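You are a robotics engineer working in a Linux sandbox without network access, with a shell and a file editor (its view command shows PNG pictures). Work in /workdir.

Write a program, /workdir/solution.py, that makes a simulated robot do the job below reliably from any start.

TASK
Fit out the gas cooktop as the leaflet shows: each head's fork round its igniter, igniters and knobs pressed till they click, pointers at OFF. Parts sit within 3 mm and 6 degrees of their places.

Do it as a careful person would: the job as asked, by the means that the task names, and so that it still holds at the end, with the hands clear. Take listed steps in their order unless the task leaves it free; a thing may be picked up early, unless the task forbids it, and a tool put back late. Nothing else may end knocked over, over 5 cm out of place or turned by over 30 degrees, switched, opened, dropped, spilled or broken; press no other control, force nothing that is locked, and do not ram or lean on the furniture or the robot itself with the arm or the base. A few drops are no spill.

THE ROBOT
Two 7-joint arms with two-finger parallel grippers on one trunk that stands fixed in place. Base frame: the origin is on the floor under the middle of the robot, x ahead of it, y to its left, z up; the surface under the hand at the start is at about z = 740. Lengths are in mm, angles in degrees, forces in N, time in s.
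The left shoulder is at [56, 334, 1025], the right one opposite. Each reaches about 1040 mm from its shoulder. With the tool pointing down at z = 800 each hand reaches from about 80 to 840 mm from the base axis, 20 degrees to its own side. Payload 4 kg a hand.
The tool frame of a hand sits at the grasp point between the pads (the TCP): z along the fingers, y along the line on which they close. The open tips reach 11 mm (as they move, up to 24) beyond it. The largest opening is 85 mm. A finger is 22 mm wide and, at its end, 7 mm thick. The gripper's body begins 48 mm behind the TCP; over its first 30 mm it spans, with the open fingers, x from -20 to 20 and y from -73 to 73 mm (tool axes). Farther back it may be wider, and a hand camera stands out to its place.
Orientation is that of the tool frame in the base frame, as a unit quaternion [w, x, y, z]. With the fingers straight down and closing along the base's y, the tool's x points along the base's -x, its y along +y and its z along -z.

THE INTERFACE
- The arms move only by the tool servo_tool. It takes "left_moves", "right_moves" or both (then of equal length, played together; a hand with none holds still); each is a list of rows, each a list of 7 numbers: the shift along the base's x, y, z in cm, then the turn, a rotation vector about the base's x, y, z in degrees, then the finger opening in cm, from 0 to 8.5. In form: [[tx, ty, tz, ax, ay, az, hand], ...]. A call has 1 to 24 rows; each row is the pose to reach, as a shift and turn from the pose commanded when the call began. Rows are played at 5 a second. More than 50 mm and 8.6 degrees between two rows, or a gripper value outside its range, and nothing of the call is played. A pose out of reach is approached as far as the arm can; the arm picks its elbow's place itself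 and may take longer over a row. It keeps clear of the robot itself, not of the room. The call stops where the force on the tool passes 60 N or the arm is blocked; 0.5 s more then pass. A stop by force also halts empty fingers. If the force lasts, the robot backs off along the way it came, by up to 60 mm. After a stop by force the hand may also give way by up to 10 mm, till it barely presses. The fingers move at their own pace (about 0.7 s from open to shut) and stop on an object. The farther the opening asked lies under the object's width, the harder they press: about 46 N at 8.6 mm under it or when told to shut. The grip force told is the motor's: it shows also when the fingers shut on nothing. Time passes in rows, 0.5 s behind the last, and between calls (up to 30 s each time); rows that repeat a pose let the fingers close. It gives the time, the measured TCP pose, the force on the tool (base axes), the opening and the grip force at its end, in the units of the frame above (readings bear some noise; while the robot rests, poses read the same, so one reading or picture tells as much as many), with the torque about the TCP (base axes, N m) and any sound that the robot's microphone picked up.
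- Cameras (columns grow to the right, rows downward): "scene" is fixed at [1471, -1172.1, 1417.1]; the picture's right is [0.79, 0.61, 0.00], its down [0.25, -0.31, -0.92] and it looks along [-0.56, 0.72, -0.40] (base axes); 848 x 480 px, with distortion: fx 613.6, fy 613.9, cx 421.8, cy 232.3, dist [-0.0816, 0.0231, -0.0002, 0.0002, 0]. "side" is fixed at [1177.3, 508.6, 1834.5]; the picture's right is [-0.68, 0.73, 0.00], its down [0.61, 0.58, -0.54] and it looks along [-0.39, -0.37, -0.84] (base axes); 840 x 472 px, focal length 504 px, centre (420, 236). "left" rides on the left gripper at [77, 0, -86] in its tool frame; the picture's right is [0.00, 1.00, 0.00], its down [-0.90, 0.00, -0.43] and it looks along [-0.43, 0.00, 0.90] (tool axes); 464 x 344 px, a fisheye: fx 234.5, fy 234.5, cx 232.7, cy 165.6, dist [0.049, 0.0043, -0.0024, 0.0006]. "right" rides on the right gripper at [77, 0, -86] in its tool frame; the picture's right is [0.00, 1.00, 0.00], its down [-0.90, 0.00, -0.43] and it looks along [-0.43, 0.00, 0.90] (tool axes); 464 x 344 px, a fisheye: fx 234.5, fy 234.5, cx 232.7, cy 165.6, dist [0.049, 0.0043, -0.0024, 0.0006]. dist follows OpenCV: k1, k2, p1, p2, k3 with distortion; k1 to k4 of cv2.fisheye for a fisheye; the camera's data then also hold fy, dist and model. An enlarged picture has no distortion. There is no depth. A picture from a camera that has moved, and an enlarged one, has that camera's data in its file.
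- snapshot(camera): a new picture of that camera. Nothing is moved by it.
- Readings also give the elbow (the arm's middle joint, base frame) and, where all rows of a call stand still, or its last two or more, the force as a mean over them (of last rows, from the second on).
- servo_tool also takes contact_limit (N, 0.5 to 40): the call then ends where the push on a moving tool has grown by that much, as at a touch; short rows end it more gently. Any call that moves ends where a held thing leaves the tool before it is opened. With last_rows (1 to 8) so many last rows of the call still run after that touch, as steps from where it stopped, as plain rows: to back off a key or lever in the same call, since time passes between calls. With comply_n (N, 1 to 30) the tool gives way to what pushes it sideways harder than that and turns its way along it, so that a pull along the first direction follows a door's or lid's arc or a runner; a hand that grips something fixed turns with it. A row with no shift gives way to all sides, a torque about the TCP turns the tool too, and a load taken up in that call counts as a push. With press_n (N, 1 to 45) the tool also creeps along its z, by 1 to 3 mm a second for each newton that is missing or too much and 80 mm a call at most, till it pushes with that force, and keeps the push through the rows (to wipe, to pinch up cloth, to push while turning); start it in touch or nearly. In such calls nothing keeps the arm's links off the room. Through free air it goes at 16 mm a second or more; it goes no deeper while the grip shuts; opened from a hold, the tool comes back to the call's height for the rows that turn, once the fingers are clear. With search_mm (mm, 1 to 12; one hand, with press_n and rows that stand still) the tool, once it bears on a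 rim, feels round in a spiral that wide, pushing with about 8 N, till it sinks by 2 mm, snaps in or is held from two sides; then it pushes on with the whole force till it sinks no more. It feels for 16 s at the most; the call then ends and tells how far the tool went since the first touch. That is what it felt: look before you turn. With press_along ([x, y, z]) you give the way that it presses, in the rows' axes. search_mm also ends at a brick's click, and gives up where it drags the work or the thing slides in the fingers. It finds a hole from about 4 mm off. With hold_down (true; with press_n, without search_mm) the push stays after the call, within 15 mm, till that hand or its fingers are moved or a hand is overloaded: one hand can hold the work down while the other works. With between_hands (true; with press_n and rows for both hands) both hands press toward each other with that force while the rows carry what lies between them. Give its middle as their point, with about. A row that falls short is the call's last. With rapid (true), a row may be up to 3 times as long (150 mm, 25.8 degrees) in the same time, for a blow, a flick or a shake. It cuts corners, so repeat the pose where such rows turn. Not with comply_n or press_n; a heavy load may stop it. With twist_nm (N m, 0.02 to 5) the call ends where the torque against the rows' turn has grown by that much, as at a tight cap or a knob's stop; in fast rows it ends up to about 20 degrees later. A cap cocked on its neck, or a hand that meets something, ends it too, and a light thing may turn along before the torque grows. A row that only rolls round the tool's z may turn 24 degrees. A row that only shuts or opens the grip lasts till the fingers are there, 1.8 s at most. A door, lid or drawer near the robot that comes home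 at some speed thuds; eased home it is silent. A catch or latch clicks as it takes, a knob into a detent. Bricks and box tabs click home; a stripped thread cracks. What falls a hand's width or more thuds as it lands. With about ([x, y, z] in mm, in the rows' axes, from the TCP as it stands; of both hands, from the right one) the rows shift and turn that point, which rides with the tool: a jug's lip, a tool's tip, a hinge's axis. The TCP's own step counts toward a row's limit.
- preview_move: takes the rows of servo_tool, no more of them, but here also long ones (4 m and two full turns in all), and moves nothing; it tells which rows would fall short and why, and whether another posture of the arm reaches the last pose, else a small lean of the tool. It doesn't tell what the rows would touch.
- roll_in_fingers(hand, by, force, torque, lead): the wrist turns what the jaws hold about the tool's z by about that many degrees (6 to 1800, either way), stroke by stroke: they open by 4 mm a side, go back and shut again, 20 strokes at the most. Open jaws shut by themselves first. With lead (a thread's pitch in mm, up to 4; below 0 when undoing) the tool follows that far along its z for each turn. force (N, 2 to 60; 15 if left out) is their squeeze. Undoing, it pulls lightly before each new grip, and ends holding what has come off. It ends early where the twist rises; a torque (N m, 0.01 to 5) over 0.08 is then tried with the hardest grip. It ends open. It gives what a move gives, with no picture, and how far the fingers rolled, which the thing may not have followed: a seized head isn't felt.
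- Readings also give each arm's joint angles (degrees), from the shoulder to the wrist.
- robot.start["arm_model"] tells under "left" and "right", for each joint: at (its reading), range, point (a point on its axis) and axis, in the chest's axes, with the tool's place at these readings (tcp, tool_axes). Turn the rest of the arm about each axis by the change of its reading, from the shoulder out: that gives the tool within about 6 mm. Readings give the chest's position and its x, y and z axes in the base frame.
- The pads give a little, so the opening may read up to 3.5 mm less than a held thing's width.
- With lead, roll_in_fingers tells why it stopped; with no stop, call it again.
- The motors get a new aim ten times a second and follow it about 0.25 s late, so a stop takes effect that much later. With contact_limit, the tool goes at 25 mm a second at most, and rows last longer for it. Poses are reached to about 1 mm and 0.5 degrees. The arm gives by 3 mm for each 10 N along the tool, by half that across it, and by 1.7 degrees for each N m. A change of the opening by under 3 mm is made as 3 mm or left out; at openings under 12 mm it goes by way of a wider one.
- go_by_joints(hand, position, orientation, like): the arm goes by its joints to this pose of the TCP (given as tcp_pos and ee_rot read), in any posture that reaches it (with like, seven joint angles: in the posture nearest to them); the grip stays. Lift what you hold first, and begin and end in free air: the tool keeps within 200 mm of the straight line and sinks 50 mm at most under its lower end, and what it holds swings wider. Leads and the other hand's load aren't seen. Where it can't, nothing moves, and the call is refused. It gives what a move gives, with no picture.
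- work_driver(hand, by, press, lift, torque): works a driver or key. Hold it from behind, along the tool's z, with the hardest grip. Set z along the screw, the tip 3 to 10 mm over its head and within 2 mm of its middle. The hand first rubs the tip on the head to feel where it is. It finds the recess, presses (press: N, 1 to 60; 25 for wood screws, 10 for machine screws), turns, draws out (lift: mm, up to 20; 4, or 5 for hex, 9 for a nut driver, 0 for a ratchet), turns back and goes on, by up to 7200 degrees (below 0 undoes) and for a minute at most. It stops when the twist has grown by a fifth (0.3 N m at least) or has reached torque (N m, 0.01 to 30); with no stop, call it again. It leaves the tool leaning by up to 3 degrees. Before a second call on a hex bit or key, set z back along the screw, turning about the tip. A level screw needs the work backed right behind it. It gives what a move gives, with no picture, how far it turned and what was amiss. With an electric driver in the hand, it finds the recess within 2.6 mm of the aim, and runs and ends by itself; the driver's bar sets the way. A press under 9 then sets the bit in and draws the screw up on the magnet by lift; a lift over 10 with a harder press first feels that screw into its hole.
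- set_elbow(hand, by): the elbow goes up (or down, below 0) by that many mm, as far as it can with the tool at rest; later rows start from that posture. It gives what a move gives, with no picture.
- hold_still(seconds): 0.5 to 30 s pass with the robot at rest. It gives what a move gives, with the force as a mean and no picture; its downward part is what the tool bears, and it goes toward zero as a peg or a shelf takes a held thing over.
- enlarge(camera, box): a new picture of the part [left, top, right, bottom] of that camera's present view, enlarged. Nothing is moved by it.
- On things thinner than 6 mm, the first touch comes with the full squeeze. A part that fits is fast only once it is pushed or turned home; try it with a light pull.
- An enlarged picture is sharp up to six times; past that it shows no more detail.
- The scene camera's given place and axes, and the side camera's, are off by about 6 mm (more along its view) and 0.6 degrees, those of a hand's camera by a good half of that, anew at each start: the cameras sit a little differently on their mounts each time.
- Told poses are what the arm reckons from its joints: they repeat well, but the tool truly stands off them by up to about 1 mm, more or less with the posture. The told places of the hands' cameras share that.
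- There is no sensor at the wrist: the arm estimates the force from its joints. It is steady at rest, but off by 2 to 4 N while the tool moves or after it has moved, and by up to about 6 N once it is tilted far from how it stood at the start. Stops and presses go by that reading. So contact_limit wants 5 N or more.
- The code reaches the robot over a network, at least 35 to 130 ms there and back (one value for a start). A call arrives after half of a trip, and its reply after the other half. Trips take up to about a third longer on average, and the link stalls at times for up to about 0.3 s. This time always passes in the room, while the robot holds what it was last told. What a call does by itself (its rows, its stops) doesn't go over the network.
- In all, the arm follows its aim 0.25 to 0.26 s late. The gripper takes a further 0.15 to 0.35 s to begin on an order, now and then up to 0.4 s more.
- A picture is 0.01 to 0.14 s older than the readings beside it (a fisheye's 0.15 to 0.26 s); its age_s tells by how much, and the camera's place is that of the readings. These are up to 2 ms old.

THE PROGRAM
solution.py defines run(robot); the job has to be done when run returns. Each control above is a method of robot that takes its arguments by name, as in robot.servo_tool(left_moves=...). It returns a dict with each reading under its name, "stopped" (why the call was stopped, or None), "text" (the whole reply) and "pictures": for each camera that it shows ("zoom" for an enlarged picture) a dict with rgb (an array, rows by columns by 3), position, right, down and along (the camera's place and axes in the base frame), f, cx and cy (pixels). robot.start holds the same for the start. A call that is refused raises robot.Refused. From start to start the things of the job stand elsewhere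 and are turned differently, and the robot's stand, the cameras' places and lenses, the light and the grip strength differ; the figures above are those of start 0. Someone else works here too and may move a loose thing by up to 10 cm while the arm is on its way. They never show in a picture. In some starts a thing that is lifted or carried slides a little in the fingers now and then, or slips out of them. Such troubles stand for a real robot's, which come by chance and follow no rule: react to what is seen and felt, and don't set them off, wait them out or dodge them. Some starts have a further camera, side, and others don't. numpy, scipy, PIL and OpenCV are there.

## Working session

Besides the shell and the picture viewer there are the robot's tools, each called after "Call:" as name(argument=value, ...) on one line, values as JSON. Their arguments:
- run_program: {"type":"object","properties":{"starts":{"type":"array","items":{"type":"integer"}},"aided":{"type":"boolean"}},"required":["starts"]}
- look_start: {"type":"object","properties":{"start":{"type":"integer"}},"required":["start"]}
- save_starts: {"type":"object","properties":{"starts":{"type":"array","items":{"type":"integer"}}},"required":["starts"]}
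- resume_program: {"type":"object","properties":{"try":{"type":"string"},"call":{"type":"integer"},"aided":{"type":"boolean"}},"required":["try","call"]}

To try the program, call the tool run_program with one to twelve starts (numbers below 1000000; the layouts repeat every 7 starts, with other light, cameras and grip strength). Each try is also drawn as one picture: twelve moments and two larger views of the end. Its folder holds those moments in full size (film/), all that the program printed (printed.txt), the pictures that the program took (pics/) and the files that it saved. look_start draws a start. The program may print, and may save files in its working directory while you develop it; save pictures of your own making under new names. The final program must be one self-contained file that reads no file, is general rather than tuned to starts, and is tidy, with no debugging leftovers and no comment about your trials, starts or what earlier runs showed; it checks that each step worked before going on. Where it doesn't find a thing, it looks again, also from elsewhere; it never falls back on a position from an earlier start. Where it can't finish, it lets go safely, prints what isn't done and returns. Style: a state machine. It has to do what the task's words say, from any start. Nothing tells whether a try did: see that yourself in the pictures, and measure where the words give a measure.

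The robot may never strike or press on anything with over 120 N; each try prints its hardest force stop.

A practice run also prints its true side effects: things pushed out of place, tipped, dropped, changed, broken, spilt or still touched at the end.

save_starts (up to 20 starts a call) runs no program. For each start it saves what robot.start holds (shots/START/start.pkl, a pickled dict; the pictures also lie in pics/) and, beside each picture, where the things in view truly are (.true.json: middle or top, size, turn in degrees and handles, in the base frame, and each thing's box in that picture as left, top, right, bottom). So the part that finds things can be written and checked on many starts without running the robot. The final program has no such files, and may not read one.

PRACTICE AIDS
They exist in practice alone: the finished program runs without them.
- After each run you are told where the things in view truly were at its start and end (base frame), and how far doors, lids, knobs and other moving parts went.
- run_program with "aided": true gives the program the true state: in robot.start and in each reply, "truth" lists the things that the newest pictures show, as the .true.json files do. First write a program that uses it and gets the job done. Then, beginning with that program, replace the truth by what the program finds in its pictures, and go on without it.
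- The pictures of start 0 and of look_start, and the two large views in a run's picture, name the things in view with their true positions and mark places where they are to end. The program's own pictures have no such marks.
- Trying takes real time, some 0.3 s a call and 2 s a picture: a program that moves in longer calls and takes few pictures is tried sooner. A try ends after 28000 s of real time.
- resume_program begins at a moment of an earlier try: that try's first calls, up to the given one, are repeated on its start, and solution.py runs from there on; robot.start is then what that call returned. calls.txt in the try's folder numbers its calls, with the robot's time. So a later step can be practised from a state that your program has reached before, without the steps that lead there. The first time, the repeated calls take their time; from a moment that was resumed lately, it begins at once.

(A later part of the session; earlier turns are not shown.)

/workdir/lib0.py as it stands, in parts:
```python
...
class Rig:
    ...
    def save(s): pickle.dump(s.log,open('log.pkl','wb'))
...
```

```bash
cd /workdir && ls runs/028_start309 && head -5 runs/028_start309/calls.txt | cut -c1-300 && for s in 300 301 302 303 304 305 306 307 308 309 310 311; do echo "== $s: $(grep -c -i thud runs/028_start$s/calls.txt) thud; $(grep -c -i -E 'left the|leaves|slip' runs/028_start$s/calls.txt) slip"; done; cut -c1-400 runs/028_start309/calls.txt | sed -n 100,110p
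```

```text
calls.txt
film
film.png
pics
printed.txt
solution.py
1 2.2 s servo_tool
2 10.8 s go_by_joints
3 12.9 s go_by_joints
4 14.0 s hold_still
5 14.2 s enlarge
== 300: 0 thud; 0 slip
== 301: 0 thud; 0 slip
== 302: 0 thud; 0 slip
== 303: 0 thud; 0 slip
== 304: 0 thud; 0 slip
== 305: 0 thud; 0 slip
== 306: 0 thud; 0 slip
== 307: 0 thud; 0 slip
== 308: 0 thud; 0 slip
== 309: 0 thud; 0 slip
== 310: 0 thud; 0 slip
== 311: 0 thud; 0 slip
100 154.9 s servo_tool
101 156.9 s servo_tool
102 158.4 s servo_tool
103 160.6 s servo_tool
104 160.8 s enlarge
105 165.5 s servo_tool
106 165.7 s enlarge
107 165.8 s enlarge
108 166.0 s enlarge
109 167.8 s servo_tool
110 169.4 s servo_tool
```

View /workdir/runs/028_start309/film.png

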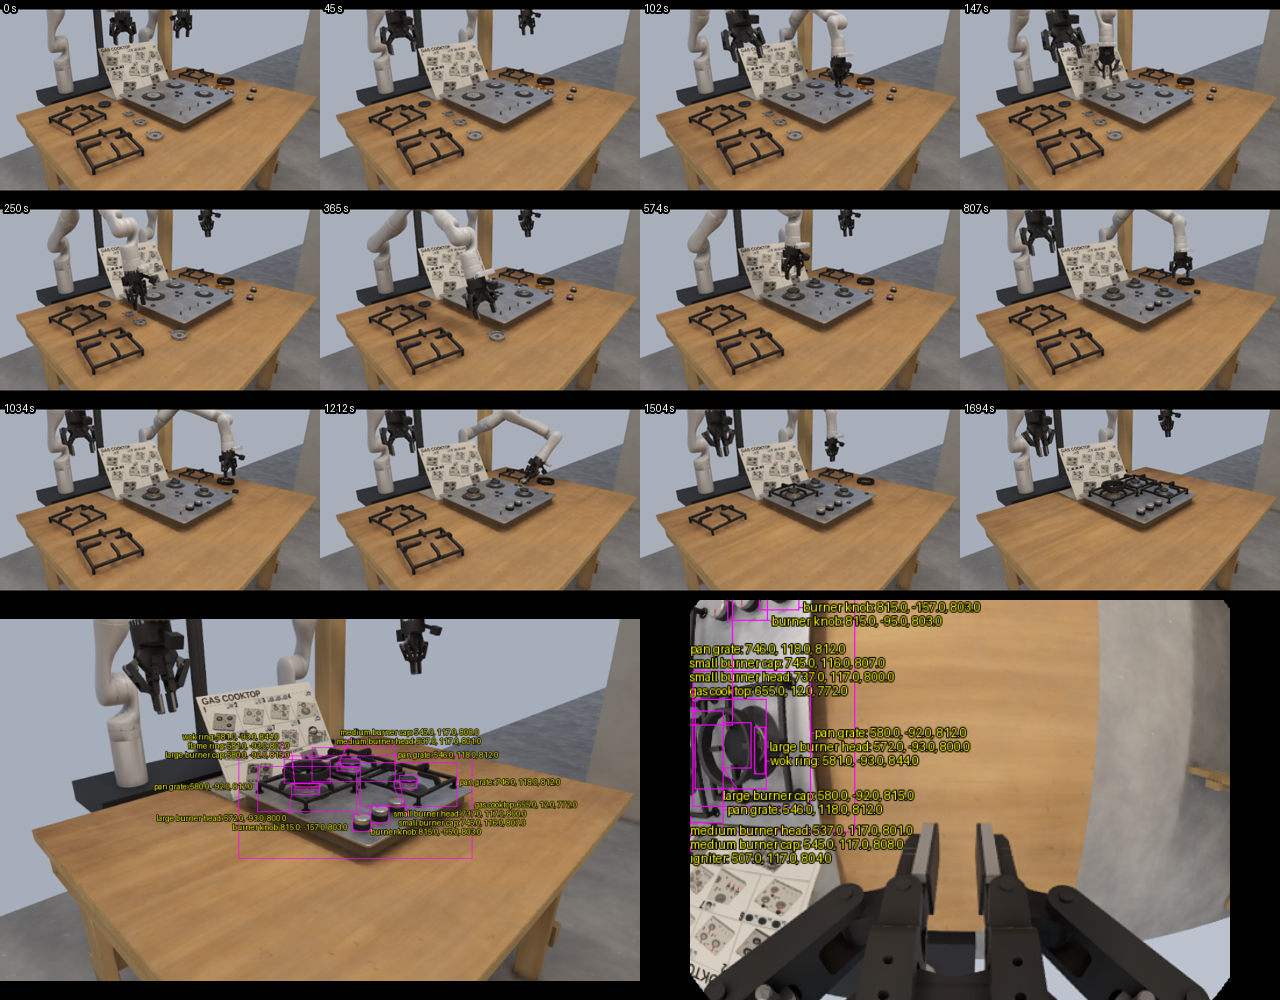

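```bash
cd /workdir && ls runs/028_start309/pics | head -8; ls runs/028_start309/pics | wc -l; cat runs/028_start309/pics/$(ls runs/028_start309/pics | grep json | sed -n 30p); echo; cat > t60.py <<'E'
import sys,glob
for s in range(300,312):
    L=[l.split() for l in open(f'runs/028_start{s}/calls.txt')]
    L=[(int(l[0]),float(l[1]),l[3]) for l in L]
    runs=[];i=0
    while i<len(L):
        j=i
        while j<len(L) and L[j][2]=='enlarge': j+=1
        if j-i>=4 and L[i][1]>95: runs.append((L[i][0],round(L[i][1]),j-i))
        i=max(j,i+1)
    print(s,runs)
E
python3 t60.py
```

```text
000_left.json
000_left.png
000_right.json
000_right.png
000_scene.json
000_scene.png
000_side.json
000_side.png
610
{"position": [599.8, 429.6, 1157.0], "right": [0.0001, -1.0, 0.0003], "down": [-0.9655, -0.0001, 0.2604], "along": [-0.2604, -0.0003, -0.9655], "f": 1300.8, "cx": -140.4, "cy": 635.0, "age_s": 0.172}
300 []
301 []
302 []
303 []
304 []
305 [(220, 326, 4), (225, 330, 5), (246, 388, 4), (251, 391, 5), (316, 504, 4), (321, 507, 5), (601, 1027, 4), (606, 1031, 5)]
306 []
307 [(189, 305, 4), (194, 308, 5), (217, 366, 4), (222, 370, 5), (379, 638, 4), (384, 641, 5)]
308 [(215, 344, 4), (220, 347, 5), (301, 483, 4), (306, 487, 5), (322, 543, 4), (327, 546, 5), (343, 600, 4), (348, 603, 5)]
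309 [(129, 203, 4), (134, 206, 5), (195, 336, 4), (200, 340, 5), (404, 697, 4), (410, 704, 5), (429, 776, 4), (434, 779, 5), (453, 854, 4), (458, 858, 5), (477, 933, 4), (482, 937, 5), (501, 1011, 4), (506, 1014, 5), (525, 1088, 4), (530, 1092, 5), (586, 1232, 4), (591, 1236, 5)]
310 []
311 [(223, 346, 4), (228, 349, 5), (273, 460, 4), (278, 463, 5), (318, 591, 4), (323, 594, 5)]
```

```bash
cd /workdir && cat > t61.py <<'E'
import numpy as np
# start: cooktop (x,y,yaw), then the end poses listed by the tool
D={
300:((692,-5,94),dict(lh=(616,-115,95),mh=(567,92,93),sh=(766,106,94)),[(625,-115),(574,92),(774,106),(625,-115)],[(624,-115,94),(574,93,94),(774,106,94),(625,-114,4)],[(741,104),(582,-118)],[(855,-39,94),(863,-163,94)]),
301:((657,-15,88),dict(lh=(571,-117,88),mh=(542,94,89),sh=(742,88,88)),[(579,-118),(550,94),(750,88),(579,-117)],[(579,-117,89),(550,93,88),(750,87,88),(579,-117,-2)],[(717,88),(536,-116)],[(815,-66,88),(813,-128,87)]),
302:((655,12,90),dict(lh=(572,-93,90),mh=(537,118,90),sh=(737,118,90)),[(581,-93),(545,118),(746,117),(581,-93)],[(580,-92,90),(545,117,90),(746,117,90),(581,-93,0)],[(712,117),(507,117)],[(815,-95,90),(815,-33,90)]),
303:((666,-10,90),dict(lh=(583,-115,90),mh=(547,95,91),sh=(747,96,90)),[(591,-115),(555,95),(756,95),(592,-116)],[(592,-115,90),(555,95,90),(756,95,90),(591,-116,0)],[(722,95),(548,-116)],[(826,-117,89),(827,-179,94)]),
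304:((678,-9,85),dict(lh=(587,-107,86),mh=(569,105,84),sh=(768,89,86)),[(597,-107),(578,104),(777,89),(596,-107)],[(577,105,85),(595,-107,85),(776,88,85),(595,-108,-5)],[(743,91),(552,-104)],[(824,-191,85),(834,-67,83)]),
305:((689,-4,94),dict(lh=(613,-115,94),mh=(563,92,93),sh=(762,106,94)),[(622,-115),(571,92),(771,106),(623,-114)],[(622,-114,94),(571,92,94),(771,106,94),(622,-115,4)],[(533,89),(579,-118)],[(856,-100,95),(852,-39,94)]),
306:((689,-13,89),dict(lh=(604,-117,89),mh=(572,93,90),sh=(772,90,89)),[(613,-118),(581,94),(781,90),(612,-117)],[(580,93,89),(612,-117,89),(781,90,89),(612,-117,-1)],[(747,91),(569,-117)],[(848,-62,88),(847,-124,89)]),
307:((692,-5,94),dict(lh=(616,-115,93),mh=(567,92,94),sh=(766,106,93)),[(625,-115),(575,92),(774,107),(625,-114)],[(624,-114,94),(575,92,94),(775,106,94),(625,-115,4)],[(741,104),(537,90)],[(855,-39,94),(863,-163,94)]),
308:((657,-15,88),dict(lh=(570,-117,84),mh=(541,94,88),sh=(741,88,89)),[(578,-118),(549,93),(750,88),(579,-118)],[(579,-117,88),(550,93,88),(751,87,88),(579,-118,-2)],[(717,88),(536,-116)],[(815,-66,89),(813,-128,88)]),
309:((655,12,90),dict(lh=(572,-93,90),mh=(537,117,92),sh=(737,117,88)),[(580,-92),(545,117),(745,116),(581,-93)],[(580,-92,90),(546,118,90),(746,118,90),(581,-93,0)],[(507,117),(537,-93)],[(815,-95,90),(815,-157,90)]),
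310:((666,-10,90),dict(lh=(583,-115,90),mh=(547,95,90),sh=(747,95,91)),[(592,-115),(555,94),(755,96),(592,-116)],[(592,-115,90),(555,94,90),(754,95,90),(592,-116,0)],[(722,95),(548,-116)],[(826,-55,90),(827,-179,91)]),
311:((678,-9,85),dict(lh=(586,-106,86),mh=(569,106,84),sh=(768,89,85)),[(595,-107),(576,105),(777,89),(595,-107)],[(577,105,85),(594,-108,85),(776,89,85),(595,-108,-5)],[(743,91),(539,108)],[(824,-191,85),(834,-67,84)]),
}
B=[(-105,75,31),(105,110,26),(105,-90,21)];S=[(-171,-160),(-109,-160),(-47,-160)]
for s,(c,h,caps,gr,ig,kn) in D.items():
    P=[];A=[]
    for (x,y,r),p in zip(B,h.values()): P.append(([(x,y+8.5)],p[:2]));A.append(p[2]-c[2])
    P+=[([b[:2] for b in B],p[:2]) for p in caps+gr]; A+=[(p[2]-c[2]+45)%90-45 for p in gr]
    P+=[([(x,y+r+12) for x,y,r in B],p) for p in ig]
    P+=[(S,p[:2]) for p in kn]; A+=[p[2]-c[2] for p in kn]
    best=9e9
    for d in np.arange(-.5,.51,.05):   # the listed yaw is rounded to a degree
        a=np.radians(c[2]+d);R=np.array([[np.cos(a),-np.sin(a)],[np.sin(a),np.cos(a)]])
        e=[np.linalg.norm(np.array(q)@R.T+c[:2]-p,axis=1).min() for q,p in P]
        if np.mean(np.square(e))<best: best=np.mean(np.square(e));m=max(e)
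    print(s,'max offset %.1f mm'%m,'max turn',max(np.abs(A)))
E
python3 t61.py
```

```text
300 max offset 1.4 mm max turn 1
301 max offset 1.0 mm max turn 1
302 max offset 1.7 mm max turn 0
303 max offset 1.3 mm max turn 4
304 max offset 2.2 mm max turn 2
305 max offset 1.5 mm max turn 1
306 max offset 1.3 mm max turn 1
307 max offset 1.6 mm max turn 1
308 max offset 1.1 mm max turn 4
309 max offset 1.9 mm max turn 2
310 max offset 1.4 mm max turn 1
311 max offset 1.7 mm max turn 1
```

```bash
cd /workdir && ls runs/028_start309/pics | sed -n 9,16p; cat > t62.py <<'E'
import sys,glob,os
from PIL import Image,ImageDraw
def sheet(items,out):
    rows=[]
    for s,call in items:
        L=[l.split() for l in open(f'runs/028_start{s}/calls.txt')]
        E=[(int(l[0]),float(l[1])) for l in L if l[3]=='enlarge']
        Z=sorted(glob.glob(f'runs/028_start{s}/pics/*zoom*.png'))
        assert len(Z)==len(E),(len(Z),len(E))
        k=[e[0] for e in E].index(call)
        rows.append([(Z[i],f'{s} c{E[i][0]} t{E[i][1]:.0f}') for i in (k-4,k-3,k-2,k-1,k+9,k+10,k+12)])
    W=200
    im=Image.new('RGB',(W*7,W*len(rows)))
    d=ImageDraw.Draw(im)
    for r,row in enumerate(rows):
        for c,(f,t) in enumerate(row):
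            im.paste(Image.open(f).convert('RGB').resize((W-2,W-2)),(c*W,r*W)); d.rectangle([c*W,r*W,c*W+110,r*W+11],fill='black'); d.text((c*W+1,r*W),t,fill='yellow')
    im.save(out)
sheet([(305,220),(305,246),(305,316),(305,601),(307,189),(307,217),(307,379)],'v/f1.png')
sheet([(308,215),(308,301),(308,322),(308,343),(311,223),(311,273),(311,318)],'v/f2.png')
sheet([(309,c) for c in (129,195,404,429,453,477,501,525,586)],'v/f3.png')
E
python3 t62.py
```

```text
006_zoom.json
006_zoom.png
007_zoom.json
007_zoom.png
014_zoom.json
014_zoom.png
015_zoom.json
015_zoom.png
```

View /workdir/v/f1.png

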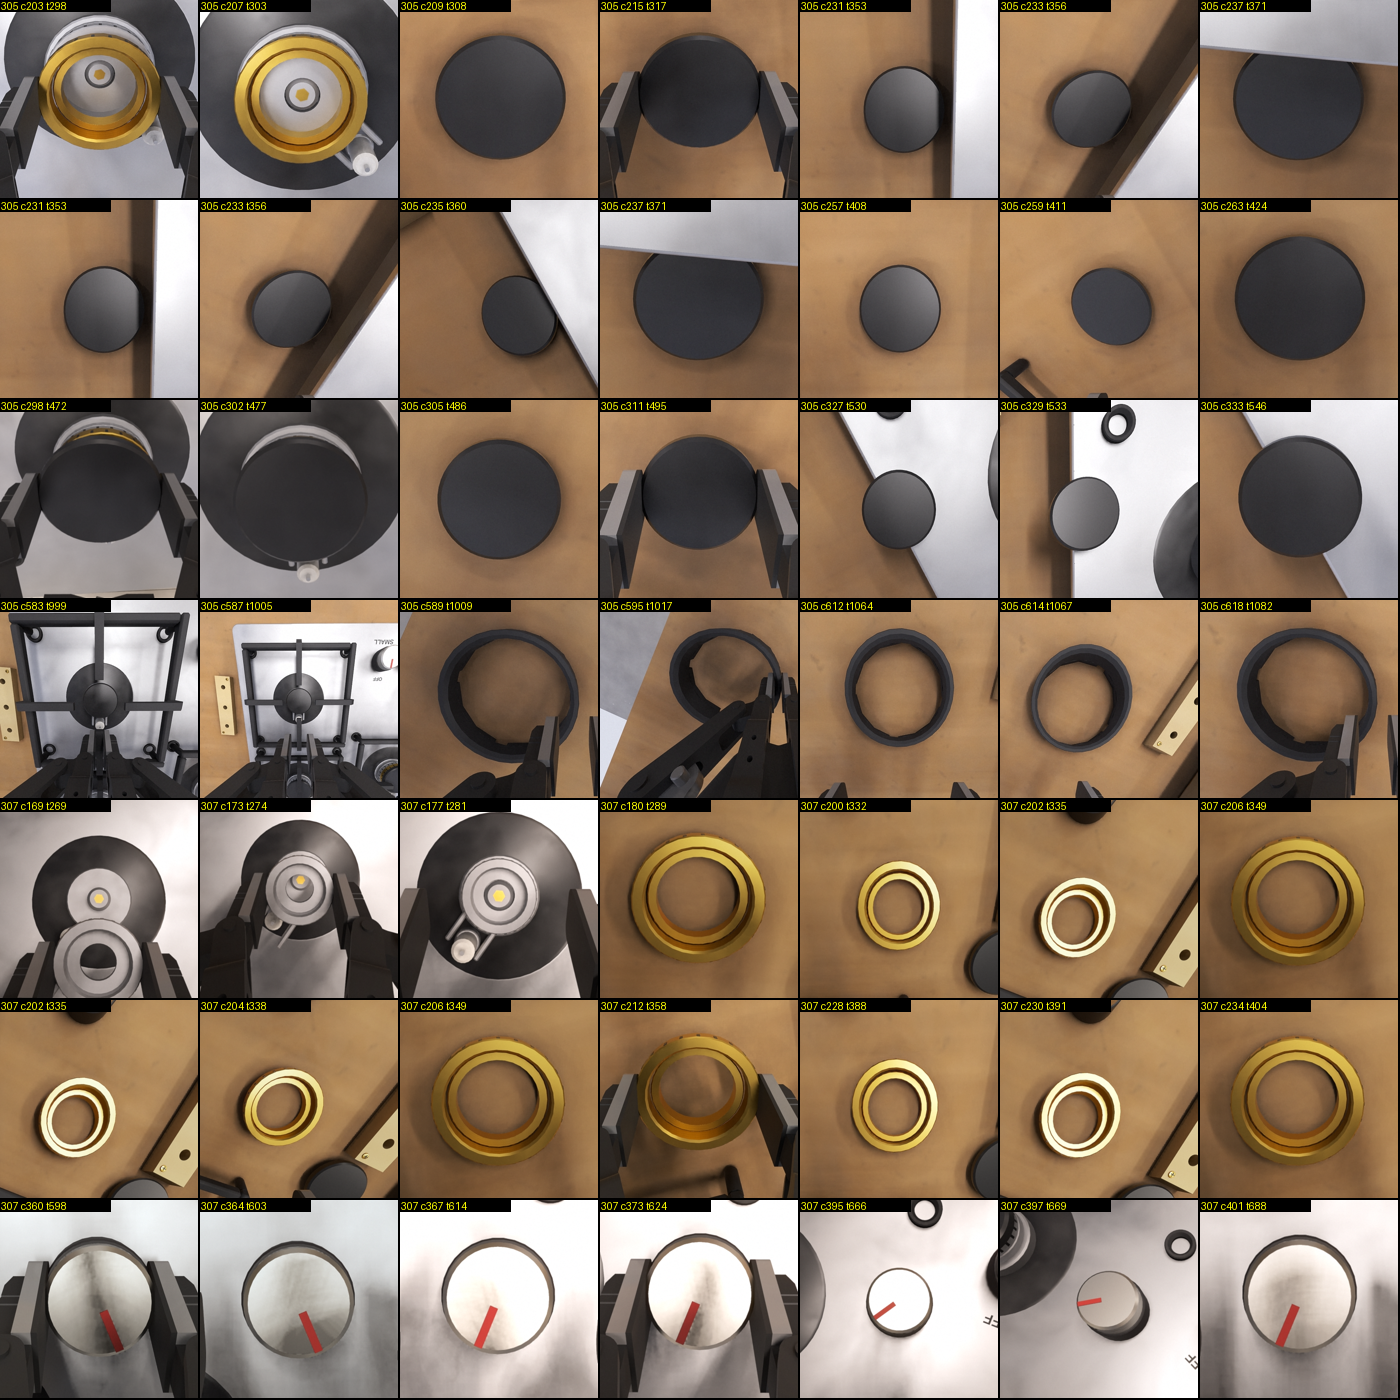

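View /workdir/v/f2.png

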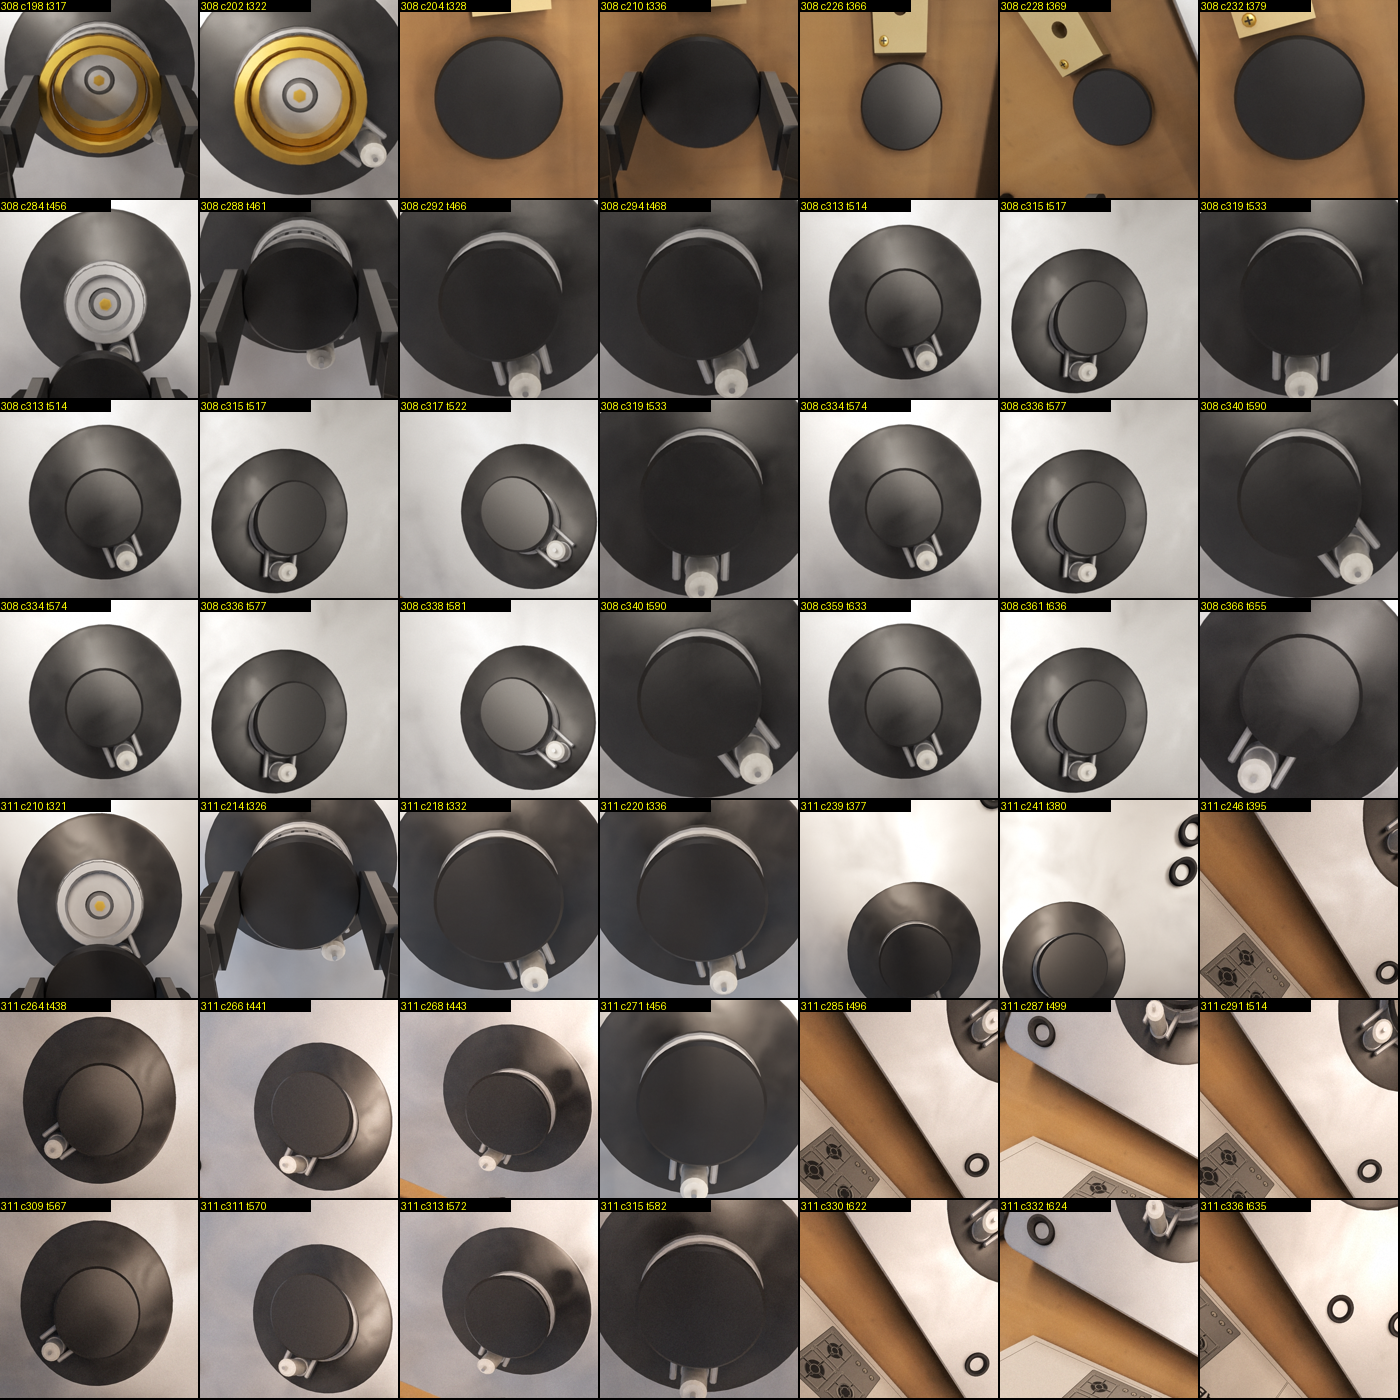

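View /workdir/v/f3.png

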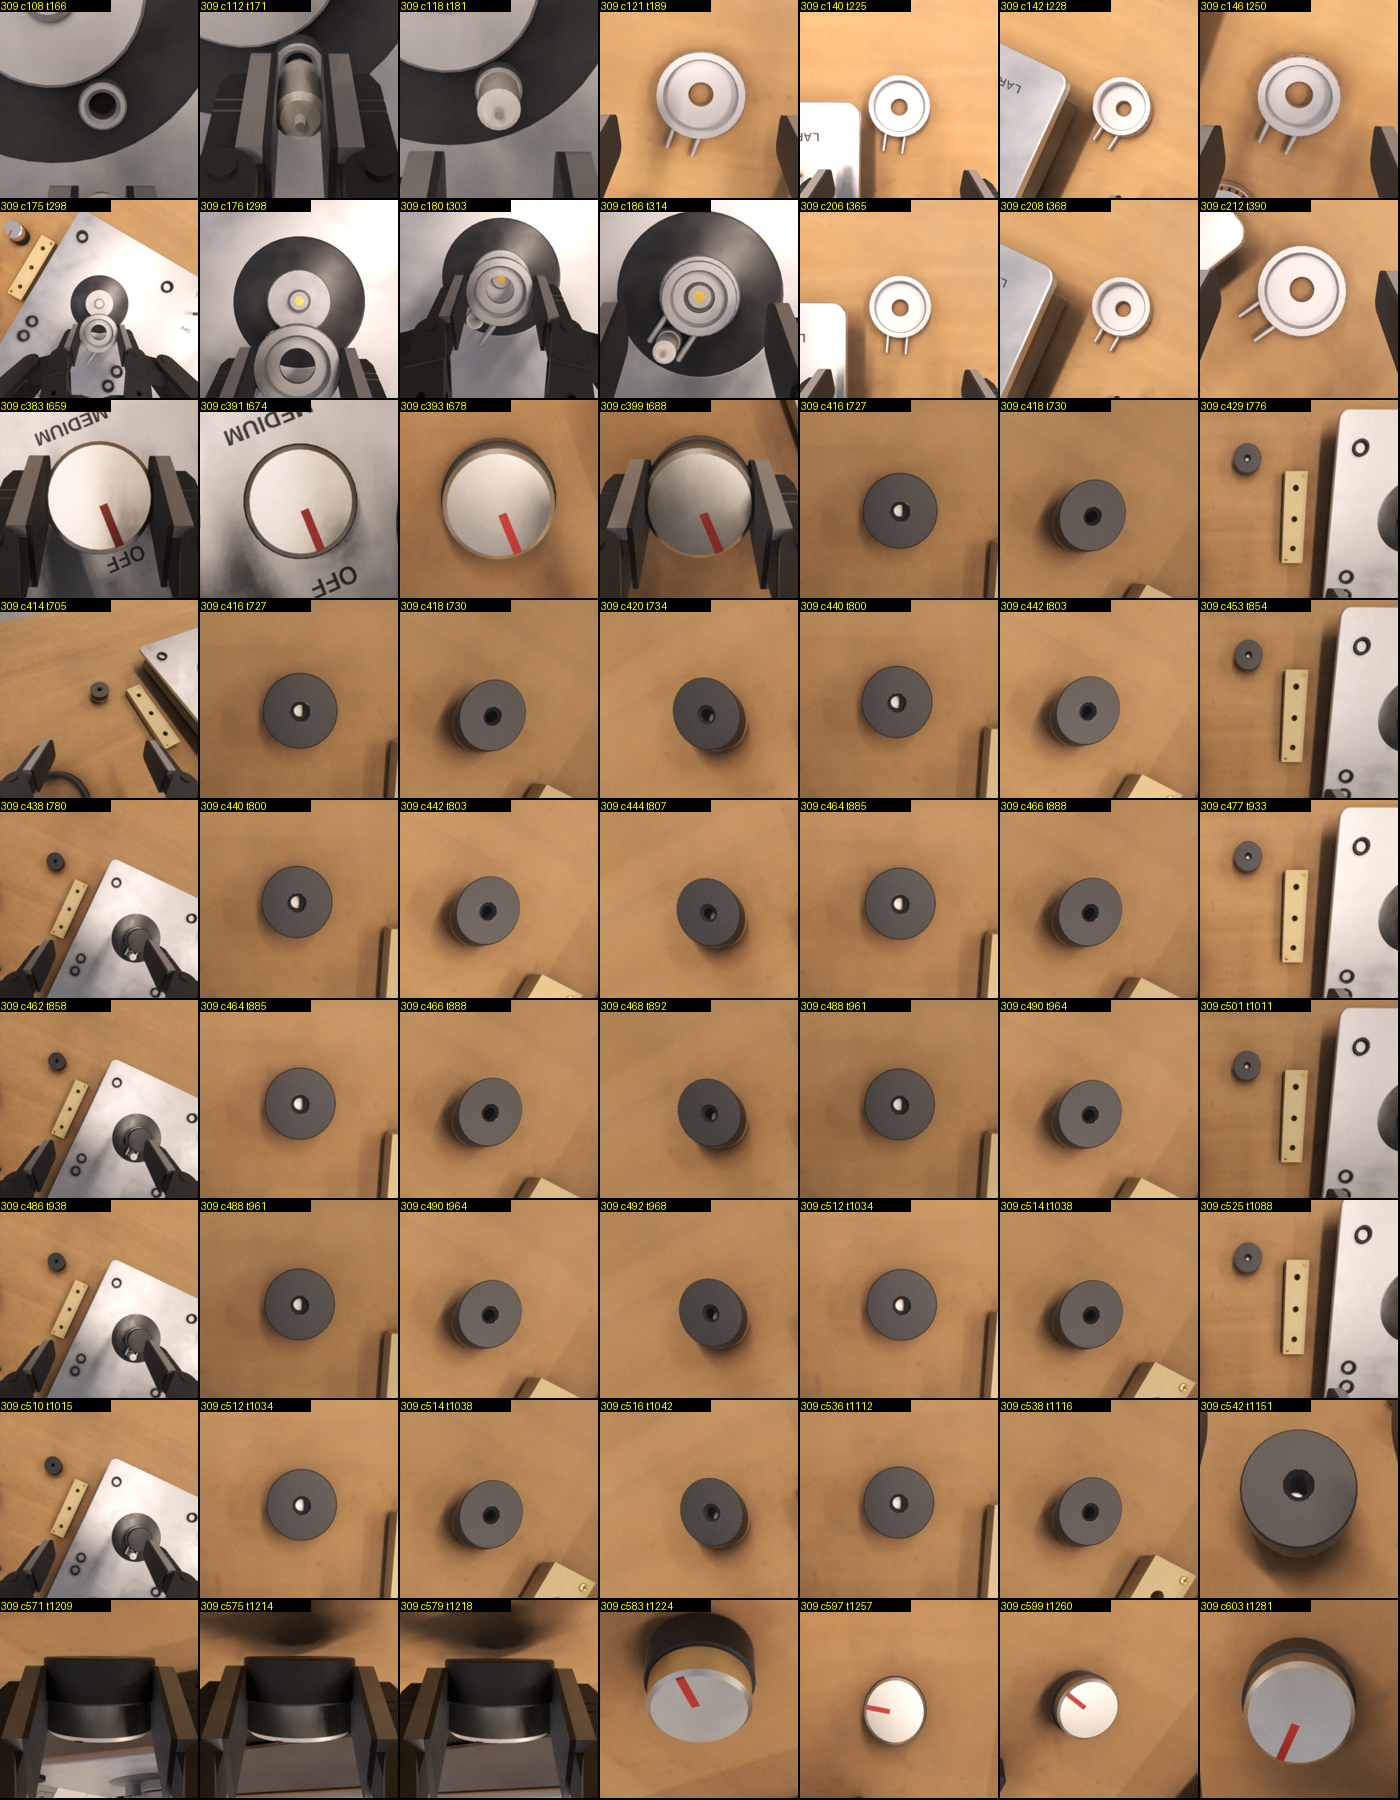

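```bash
cd /workdir && cp solution.py old/final_028.py && cat flipbuild.sh && cat flip*.py 2>/dev/null | head -60; cat hook.py | head -120; cat g.sh; cat t54.py | head -60
```

```text
#!/bin/bash
cd /workdir; cat src/[1-9]*.py hook.py exp/flip.py > solution.py; python3 -m py_compile solution.py && wc -l solution.py


# ======== development hook
import pickle as _pk, time as _tm, traceback as _tb, os as _os
np.set_printoptions(precision=2,suppress=True,linewidth=250)
_L=open('log.txt','w'); _S=dict(t=0,n=0,truth=None,job=None,state='',pics=[],call=0)
def _log(*a): print(*a,file=_L,flush=True)
def _pv(T): return np.r_[T[:3,3],yaw_of(T),lean_of(T)]
def _six(T): return np.r_[T[:3,3],Rotation.from_matrix(T[:3,:3]).as_rotvec(degrees=True)]
_read=Arm.read
def read(self,r):
    _read(self,r); _S['t']=r['t']
    if r.get('truth'): _S['truth']=r['truth']
Arm.read=read
_servo=Arm.servo
def servo(self,poses,**o):
    ok=_servo(self,poses,**o); d=(self.pose-poses[-1])[:3,3]; r=_S['last']
    _log('   #%d %.1f %s n%d %s'%(_S['call'],_S['t'],self.name[0],len(poses),o or ''),self.pose[:3,3].round(1),'h%.0f t%.0f'%(heading_of(self.pose),180-lean_of(self.pose)),'err',d.round(1),'%.1f'%np.linalg.norm(turn_between(self.pose,poses[-1])),'F',r[self.name+'_ft_force'],'w',self.width,self.squeeze,'q',self.joints.round(),'el',np.round(r[self.name+'_elbow']),r.get('heard') or '',self.stopped or '',[l for l in r['text'].split('\n') if not l.startswith(('left','right','chest','t:','heard','stopped','truth'))] or '')
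    return ok
Arm.servo=servo
class _Spy:
    def __init__(s,r): s._r=r
    def __getattr__(s,k):
        f=getattr(s._r,k)
        if k in('start','Refused'): return f
        def g(**kw):
            r=f(**kw); _S['call']+=1
            if k!='enlarge': _S['last']=r
            if r.get('truth'): _S['truth']=r['truth']
            if k=='enlarge': _S['pic']=r['pictures']['zoom']
            return r
        return g
_picture=Arm.picture
def picture(self,box):
    v=_picture(self,box); p=_S['pic']; v.id=len(_S['pics'])
    _S['pics'].append(dict(jpg=cv2.imencode('.jpg',np.ascontiguousarray(p['rgb'][...,::-1]),[cv2.IMWRITE_JPEG_QUALITY,97,cv2.IMWRITE_JPEG_SAMPLING_FACTOR,cv2.IMWRITE_JPEG_SAMPLING_FACTOR_444])[1],f=p['f'],cx=p['cx'],cy=p['cy'],camera=v.camera,tool=self.pose,w=self.width,state=_S['state'],call=_S['call'],truth=_S['truth']))
    return v
Arm.picture=picture
_fit=fit; _F=[]
_TN={'grate':'pan grate','knob':'burner knob','cooktop':'gas cooktop',**{k+' head':k+' burner head' for k in BURNERS},**{k+' cap':k+' burner cap' for k in BURNERS}}
def fit(thing,views,sigma,others=(),axes=None,*a,**kw):
    p0=thing.pose; q=_fit(thing,views,sigma,others,axes,*a,**kw)
    if _S.get('quiet'): return q
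    tr=_vs(thing)
    _F.append(dict(name=thing.shape.name,before=p0,after=thing.pose,q=q,views=[v.id for v in views],state=_S['state'],others=[(o.shape.name,o.pose) for o in others],sigma=sigma,axes=axes))
    _log('      fit%d %s v%s q%.2f'%(len(_F)-1,thing.shape.name,[v.id for v in views],q),_pv(thing.pose).round(1),tr)
    return q
_held=Job.see_held
def see_held(self,*a,**k):
    ok=_held(self,*a,**k); m=self.move; _log('      held',ok,_six(m.grasp@m.held).round(2)); return ok
Job.see_held=see_held
_settle=settle
def settle(*a):
    _S['quiet']=True
    try: return _settle(*a)
    finally: _S['quiet']=False
def _vs(thing):
    T=[t for t in (_S['truth'] or []) if t['name']==_TN.get(thing.shape.name,thing.shape.name)]
    if not T: return ''
    c=apply(thing.pose,(0,8.5 if 'head' in thing.shape.name else 0,getattr(thing.shape,'height',-28)/2)); t=min(T,key=lambda t:np.linalg.norm(c-t['centre']))
    return '| vs truth %s yaw %.1f tilt %s'%((c-t['centre']).round(1),wrap(yaw_of(thing.pose)-t['yaw'],max(getattr(thing.shape,'symmetry',360),1)),t.get('tilt'))
_inspect=Job.inspect
def inspect(self,part,spot):
    n=len(_S['pics']); ok=_inspect(self,part,spot); V=list(range(n,len(_S['pics'])))
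    _S.setdefault('insp',[]).append(dict(name=part.shape.name,spot=spot,views=V,things=[(o.shape.name,o.pose) for o in self.things(part)],pose=part.pose,truth=_S['truth']))
    _log('   INSPECT%d'%(len(_S['insp'])-1),part.shape.name,spot.round(),'v',V,ok,*([_pv(part.pose).round(1),_vs(part)] if ok else [])); return ok
Job.inspect=inspect
_look_round=Job.look_round
def look_round(self,spots,radius,distance,count):
    arm,views=_look_round(self,spots,radius,distance,count)
    if distance==330: _S.setdefault('hunts',[]).append(dict(name=next(p for p in self.loose() if p.pose is None and (self.unsearched[p] or 1)).shape.name,tiles=spots,views=[[v.id for v in V] for V in views],things=[(o.shape.name,o.pose) for o in self.things()],truth=_S['truth'],insp=len(_S.get('insp',[])))); _log('   HUNT%d'%(len(_S['hunts'])-1),np.mean(spots,0).round())
    return arm,views
Job.look_round=look_round
_forget=Job.forget
def forget(self,part): _log('   FORGET',part.shape.name,_pv(part.pose).round()); _forget(self,part)
Job.forget=forget
_T0=_tm.time()
def _wrap(name):
    f=getattr(Job,name)
    def g(self):
        _S['state']=name; m=self.move; c0=_tm.process_time(); n=len(_S['pics'])
        _log('%s t=%.0f real=%.0f'%(name.upper(),_S['t'],_tm.time()-_T0),*([m.seat.name if m.seat else 'handover' if m.onward else 'drag %s'%m.stroke.round(),'/',m.part.shape.name,'/',m.arm.name,'lean %.0f'%lean_of(m.part.pose),'cost %.1f'%m.cost] if name in('approach','drag') else []))
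        if name=='choose_move': _S.setdefault('scenes',[]).append(dict(call=_S['call'],t=_S['t'],things=[(o.shape.name,o.pose) for o in self.things()],seated=[s.name for s in self.seats if s.part]))
        try: nxt=f(self)
        except self.robot.Refused as e: _log('   REFUSED',str(e)[:300]); raise
        if name=='check' and m.part.pose is not None: _log('   RESULT',m.seat.name,'OK' if m.seat.part else 'NOT','click' if m.arm.clicked and m.seat.clicks else '',_pv(inverse(self.place(m.seat,m.turn))@m.part.pose).round(1))
        if name in('survey','hunt') and any(p.pose is None for p in self.parts): _log('   lost:',[p.shape.name for p in self.parts if p.pose is None],'views',n,len(_S['pics']))
        if name=='find_cooktop' and self.leaflet.pose is not None: _log('   leaflet',_pv(self.leaflet.pose),'table',self.over_table(0))
        return nxt
    g.__name__=name; setattr(Job,name,g)
def _hook():
    for n in 'set_up find_cooktop survey hunt choose_move drag approach grasp hand_over put_back carry align seat_part release check push_home finish report'.split(): _wrap(n)
def run(robot):
    _hook()
    try: Job(_Spy(robot)).run()
    except BaseException: _log(_tb.format_exc()); raise
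    finally: _pk.dump(dict(pics=_S['pics'],fits=_F,insp=_S.get('insp'),scenes=_S.get('scenes'),hunts=_S.get('hunts')),open('log.pkl','wb'))
g () 
{ 
    awk -v T="t=$2 " 'index($0,"APPROACH " T)==1{p=1} p&&/^(CHOOSE|HUNT)/{exit} p' runs/$1/log.txt | sed -e 's/ q \[[^]]*\]//' -e 's/ el \[[^]]*\]//' -e "s/\['stops so far[^]]*\]//" -e 's/the force on the tool changed.*/touch/' -e "s/'press_along': \[0, 0, -1\], //" | tr -s ' ' | cut -c1-${W:-135} | tail -${3:-14}
}
import sys; B=sys.argv[1:]; sys.argv=['x']
from t52 import *
import t52
names='large_head,medium_head,small_head,flame_ring,large_cap,medium_cap,small_cap,wok_ring'.split(',')
for seed in range(int(B[0]),int(B[1])):
    t52.rng=np.random.default_rng(seed); j,seat,part=staged(seed%7,names[seed%8].replace('_',' ')); lay(j,part,180); t0=time.time(); out='%d %s %s:'%(seed,part.shape.name,part.pose[:3,3].round())
    for n in range(6):
        m=j.move=j.rescue(part)
        if not m: out+=' STUCK'; break
        if m.onward:
            g,t=m.arm,m.onward.arm; a=part.pose@m.grasp; j.park(t); j.park(g); ok=[j.travel(g,raised(a,LOOK))]; j.park(g)
            G=m.meeting@m.grasp; T=m.meeting@m.onward.grasp; ok+=[g.can_follow([G]),t.can_follow([T@frame((0,0,-70)),T])]; g.least=t.least=999; g.follow([G]); t.follow([T@frame((0,0,-70)),T])
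            gap=np.min(np.linalg.norm(apply(G,hand_cloud(part.shape.width-PLAY))[::2,None]-apply(T,hand_cloud(part.shape.width-PLAY))[::2],axis=2))
            out+=' hand %s c%.1f h%.0f t%.0f %s gap %.0f room %.0f %.0f q %s %s -> %s'%(g.name[0],m.cost,heading_of(a),tilt_of(a),ok,gap,g.least,t.least,g.joints.round(),t.joints.round(),m.onward.origin[:2,3].round()); break
        if m.seat: out+=' move(%s)'%m.part.shape.name; play(j,False); m.seat.part=None
        else: out+=' drag%s'%m.stroke[:2].round(); part.pose=shifted(part.pose,m.stroke)
    print(out,'%.0fs'%(time.time()-t0),flush=True)
```

```bash
cd /workdir && cat exp/flip.py; ls exp; cat t52.py; grep -n "def staged" -A22 t*.py | head -40; grep -n "def lay" -A14 t*.py | head -30; grep -n "def play" -A22 t*.py | head -30
```

```text
# ======== flip experiment
_init=Job.__init__; _done=set()
def init(self,robot):
    _init(self,robot); s=self.steps
    self.steps=[s[1],s[2],s[3],s[5][:1],s[6]]; self.seats=[x for st in self.steps for x in st]
Job.__init__=init
def _reverse(self,part):
    G=self.grasps[part.shape]; O=Grasps(part.shape,True); picks=G.costs(self.arms,self.rested(part).pose,self.near(part,400)); picks[:,:,3:]=np.inf
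    spots=[Seat('relay',part.shape,s.pose@frame((0,0,part.shape.height),(180,0,0)),0) for s in self.free_spots(part)]
    for k in np.argsort(picks,None)[:400]:
        index,turn,way=np.unravel_index(k,picks.shape)
        if not np.isfinite(picks[index,turn,way]) or not spots: break
        giver,taker,grasp=self.arms[index],self.arms[1-index],G.poses[turn,way]
        att=max(around(frame(turn=(-90*giver.side,0,0)),0,1,180,2.5),key=lambda p:(p@grasp)[0,0])
        i=max(range(len(O.poses)),key=lambda i:(att@O.poses[i,0])[2,0]); holds=O.poses[i,:5][np.isfinite(O.own[i,:5])]
        if not len(holds): continue
        ends=[*itertools.product(spots,range(0,360,15),holds)]; tools=np.array([self.place(s,t)@h for s,t,h in ends])
        c=tool_costs([taker],tools,G.cloud,self.things(part))[0]+(tilt_of(tools)/16)**2+np.random.rand(len(tools))*3
        if not np.isfinite(c.min()): continue
        s,t,h=ends[c.argmin()]; on=Move(c.min(),part,s,taker,h,t); on.origin=self.place(s,t)
        return Move(1,part,None,giver,grasp,meeting=shifted(att,(600,0,self.over_table(300))),onward=on)
_choose=Job.choose_move
def choose_move(self):
    nxt=_choose(self); m=self.move
    if nxt==self.approach and m.part.shape is not GRATE and m.part not in _done and lean_of(m.part.pose)<5 and m.seat in self.seats:
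        _done.add(m.part); r=_reverse(self,m.part); _log('FLIP',m.part.shape.name,bool(r)); self.move=r or m
    return nxt
Job.choose_move=choose_move
drop.py
e1.py
e2.py
e3.py
e4.py
e5.py
flip.py
head.py
hunt_v.py
igdrop.py
import sys,os,copy
A=sys.argv[1:]; sys.argv=['x']
from t32 import *
def staged(s,name):
    j=world(s); kin(j)
    for st in j.steps:
        last=any(x.name==name for x in st)
        for x in st:
            if x.name==name: tgt=x
            elif not last or rng.random()<.5:
                x.part=next(p for p in j.loose() if p.shape is x.shape); x.part.pose=j.place(x)
        if last: break
    return j,tgt,next(p for p in j.loose() if p.shape is tgt.shape)
def lay(j,part,lean):
    sh=part.shape; side=np.sign(part.pose[1,3]); others=j.things(part)
    while 1:
        if rng.random()<.7: xy=np.array([rng.uniform(440,850),j.cooktop.pose[1,3]+side*(205+sh.size*.8+abs(rng.normal(0,60)))])
        else: xy=apply(j.cooktop.pose,(*rng.uniform(-180,180,2),0))[:2]
        z=786 if np.abs(apply(inverse(j.cooktop.pose),(*xy,0))[:2]).max()<200 else 740
        P=level(0,0,0,rng.uniform(0,360))@frame(turn=(0,lean,0))@level(0,0,0,rng.uniform(0,360)); P=shifted(P,np.r_[xy-sh.middle(P)[:2],z-apply(P,sh.hull)[:,2].min()])
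        H=apply(P,np.vstack([sh.hull,[0,0,0],[0,0,sh.height]]))+[0,0,.5]
        if clearance(H[None],[Thing(BODY,o.pose) if o.shape is COOKTOP and z==740 else o for o in others])[0]>0: part.pose=P; return
def solve(j,seat,part,steps=7):
    out='%s %s:'%(part.shape.name,part.shape.middle(part.pose).round()); t0=time.time(); ok=False
    for n in range(steps):
        m=j.best_move(part,seat)
        if not np.isfinite(m.cost): m=j.rescue(part)
        if not m: out+=' STUCK'; break
        j.move=m; a=m.part.pose@m.grasp
        if m.seat:
            b=j.place(m.seat,m.turn)
            if m.part is not part: out+=' clear(%s)'%m.part.shape.name
            else: out+=' [%s c%.0f h%.0f t%.0f>h%.0f t%.0f L%.0f @%.0f,%.0f]'%(m.arm.name[0],m.cost,heading_of(a),tilt_of(a),heading_of(b@m.grasp),tilt_of(b@m.grasp),lean_of(b),*b[:2,3])
            if not play(j,False): out+='FAILPLAY'
            m.seat.part=None
            if m.part is part and lean_of(b)<75: ok=True; break
        else:
            out+=' drag%s'%m.stroke[:2].round(); ax=unit(part.pose[:3,2]*[1,1,0]); al=ax*(ax@m.stroke); part.pose=shifted(part.pose,al+(m.stroke-al)/2 if part.shape is IGNITER else m.stroke)
    print('OK ' if ok else 'BAD',out,'%.0fs'%(time.time()-t0),flush=True)
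if __name__=='__main__':
    names=A[2].split(','); lean=float(A[3]) if len(A)>3 else 180
    for seed in range(int(A[0]),int(A[1])):
        rng=np.random.default_rng(seed); j,seat,part=staged(seed%7,names[seed%len(names)].replace('_',' ')); lay(j,part,lean); print(seed,end=' '); solve(j,seat,part)
t52.py:4:def staged(s,name):
t52.py-5-    j=world(s); kin(j)
t52.py-6-    for st in j.steps:
t52.py-7-        last=any(x.name==name for x in st)
t52.py-8-        for x in st:
t52.py-9-            if x.name==name: tgt=x
t52.py-10-            elif not last or rng.random()<.5:
t52.py-11-                x.part=next(p for p in j.loose() if p.shape is x.shape); x.part.pose=j.place(x)
t52.py-12-        if last: break
t52.py-13-    return j,tgt,next(p for p in j.loose() if p.shape is tgt.shape)
t52.py-14-def lay(j,part,lean):
t52.py-15-    sh=part.shape; side=np.sign(part.pose[1,3]); others=j.things(part)
t52.py-16-    while 1:
t52.py-17-        if rng.random()<.7: xy=np.array([rng.uniform(440,850),j.cooktop.pose[1,3]+side*(205+sh.size*.8+abs(rng.normal(0,60)))])
t52.py-18-        else: xy=apply(j.cooktop.pose,(*rng.uniform(-180,180,2),0))[:2]
t52.py-19-        z=786 if np.abs(apply(inverse(j.cooktop.pose),(*xy,0))[:2]).max()<200 else 740
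t52.py-20-        P=level(0,0,0,rng.uniform(0,360))@frame(turn=(0,lean,0))@level(0,0,0,rng.uniform(0,360)); P=shifted(P,np.r_[xy-sh.middle(P)[:2],z-apply(P,sh.hull)[:,2].min()])
t52.py-21-        H=apply(P,np.vstack([sh.hull,[0,0,0],[0,0,sh.height]]))+[0,0,.5]
t52.py-22-        if clearance(H[None],[Thing(BODY,o.pose) if o.shape is COOKTOP and z==740 else o for o in others])[0]>0: part.pose=P; return
t52.py-23-def solve(j,seat,part,steps=7):
t52.py-24-    out='%s %s:'%(part.shape.name,part.shape.middle(part.pose).round()); t0=time.time(); ok=False
t52.py-25-    for n in range(steps):
t52.py-26-        m=j.best_move(part,seat)
t52.py:14:def lay(j,part,lean):
t52.py-15-    sh=part.shape; side=np.sign(part.pose[1,3]); others=j.things(part)
t52.py-16-    while 1:
t52.py-17-        if rng.random()<.7: xy=np.array([rng.uniform(440,850),j.cooktop.pose[1,3]+side*(205+sh.size*.8+abs(rng.normal(0,60)))])
t52.py-18-        else: xy=apply(j.cooktop.pose,(*rng.uniform(-180,180,2),0))[:2]
t52.py-19-        z=786 if np.abs(apply(inverse(j.cooktop.pose),(*xy,0))[:2]).max()<200 else 740
t52.py-20-        P=level(0,0,0,rng.uniform(0,360))@frame(turn=(0,lean,0))@level(0,0,0,rng.uniform(0,360)); P=shifted(P,np.r_[xy-sh.middle(P)[:2],z-apply(P,sh.hull)[:,2].min()])
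t52.py-21-        H=apply(P,np.vstack([sh.hull,[0,0,0],[0,0,sh.height]]))+[0,0,.5]
t52.py-22-        if clearance(H[None],[Thing(BODY,o.pose) if o.shape is COOKTOP and z==740 else o for o in others])[0]>0: part.pose=P; return
t52.py-23-def solve(j,seat,part,steps=7):
t52.py-24-    out='%s %s:'%(part.shape.name,part.shape.middle(part.pose).round()); t0=time.time(); ok=False
t52.py-25-    for n in range(steps):
t52.py-26-        m=j.best_move(part,seat)
t52.py-27-        if not np.isfinite(m.cost): m=j.rescue(part)
t52.py-28-        if not m: out+=' STUCK'; break
t12.py:28:def play(j,verbose=True):
t12.py-29-    m=j.move; arm=m.arm; a=m.part.pose@m.grasp; arm.least=1e3; arm.opening=arm.width=min(85,m.part.shape.width+PLAY); ok=[j.travel(arm,raised(a,LOOK))]; ok+=[arm.follow([a])]; qa=arm.joints
t12.py-30-    b=j.goal(); arm.opening=0; arm.width=m.part.shape.width; arm.follow([raised(a,20)]); ok+=[j.travel(arm,raised(b,m.seat.entry+30),m.part)]; ok+=[arm.follow([b])]; qb=arm.joints; arm.follow([raised(b,LOOK)])
t12.py-31-    if verbose or not all(ok): print('  %-14s %-10s %-5s cost %.1f tilt %2.0f %2.0f head %4.0f %4.0f'%(m.seat.name,m.part.shape.name[-10:],arm.name,m.cost,tilt_of(a),tilt_of(b),heading_of(a),heading_of(b)),a[:3,3].round(),'J3 %.0f J6 %.0f %.0f room %.0f'%(qb[2],qa[5],qb[5],arm.least),'' if all(ok) else ok)
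t12.py-32-    m.part.pose=j.place(m.seat,m.turn); m.seat.part=m.part; return all(ok)
t12.py-33-if __name__=='__main__':
t12.py-34-  for s in map(int,sys.argv[1:]):
t12.py-35-    j=world(s); kin(j); print('start',s,j.arms[0].joints.round(),j.arms[1].joints.round()); t0=time.time(); n=0; least=1e3
t12.py-36-    for k in range(25):
t12.py-37-        if j.choose_move()!=j.approach: break
t12.py-38-        play(j,len(sys.argv)<3); n+=1; least=min(least,j.move.arm.least)
t12.py-39-    print([s.name for s in j.seats if not s.part],n,'moves, least room %.0f, %.0fs'%(least,time.time()-t0))
```

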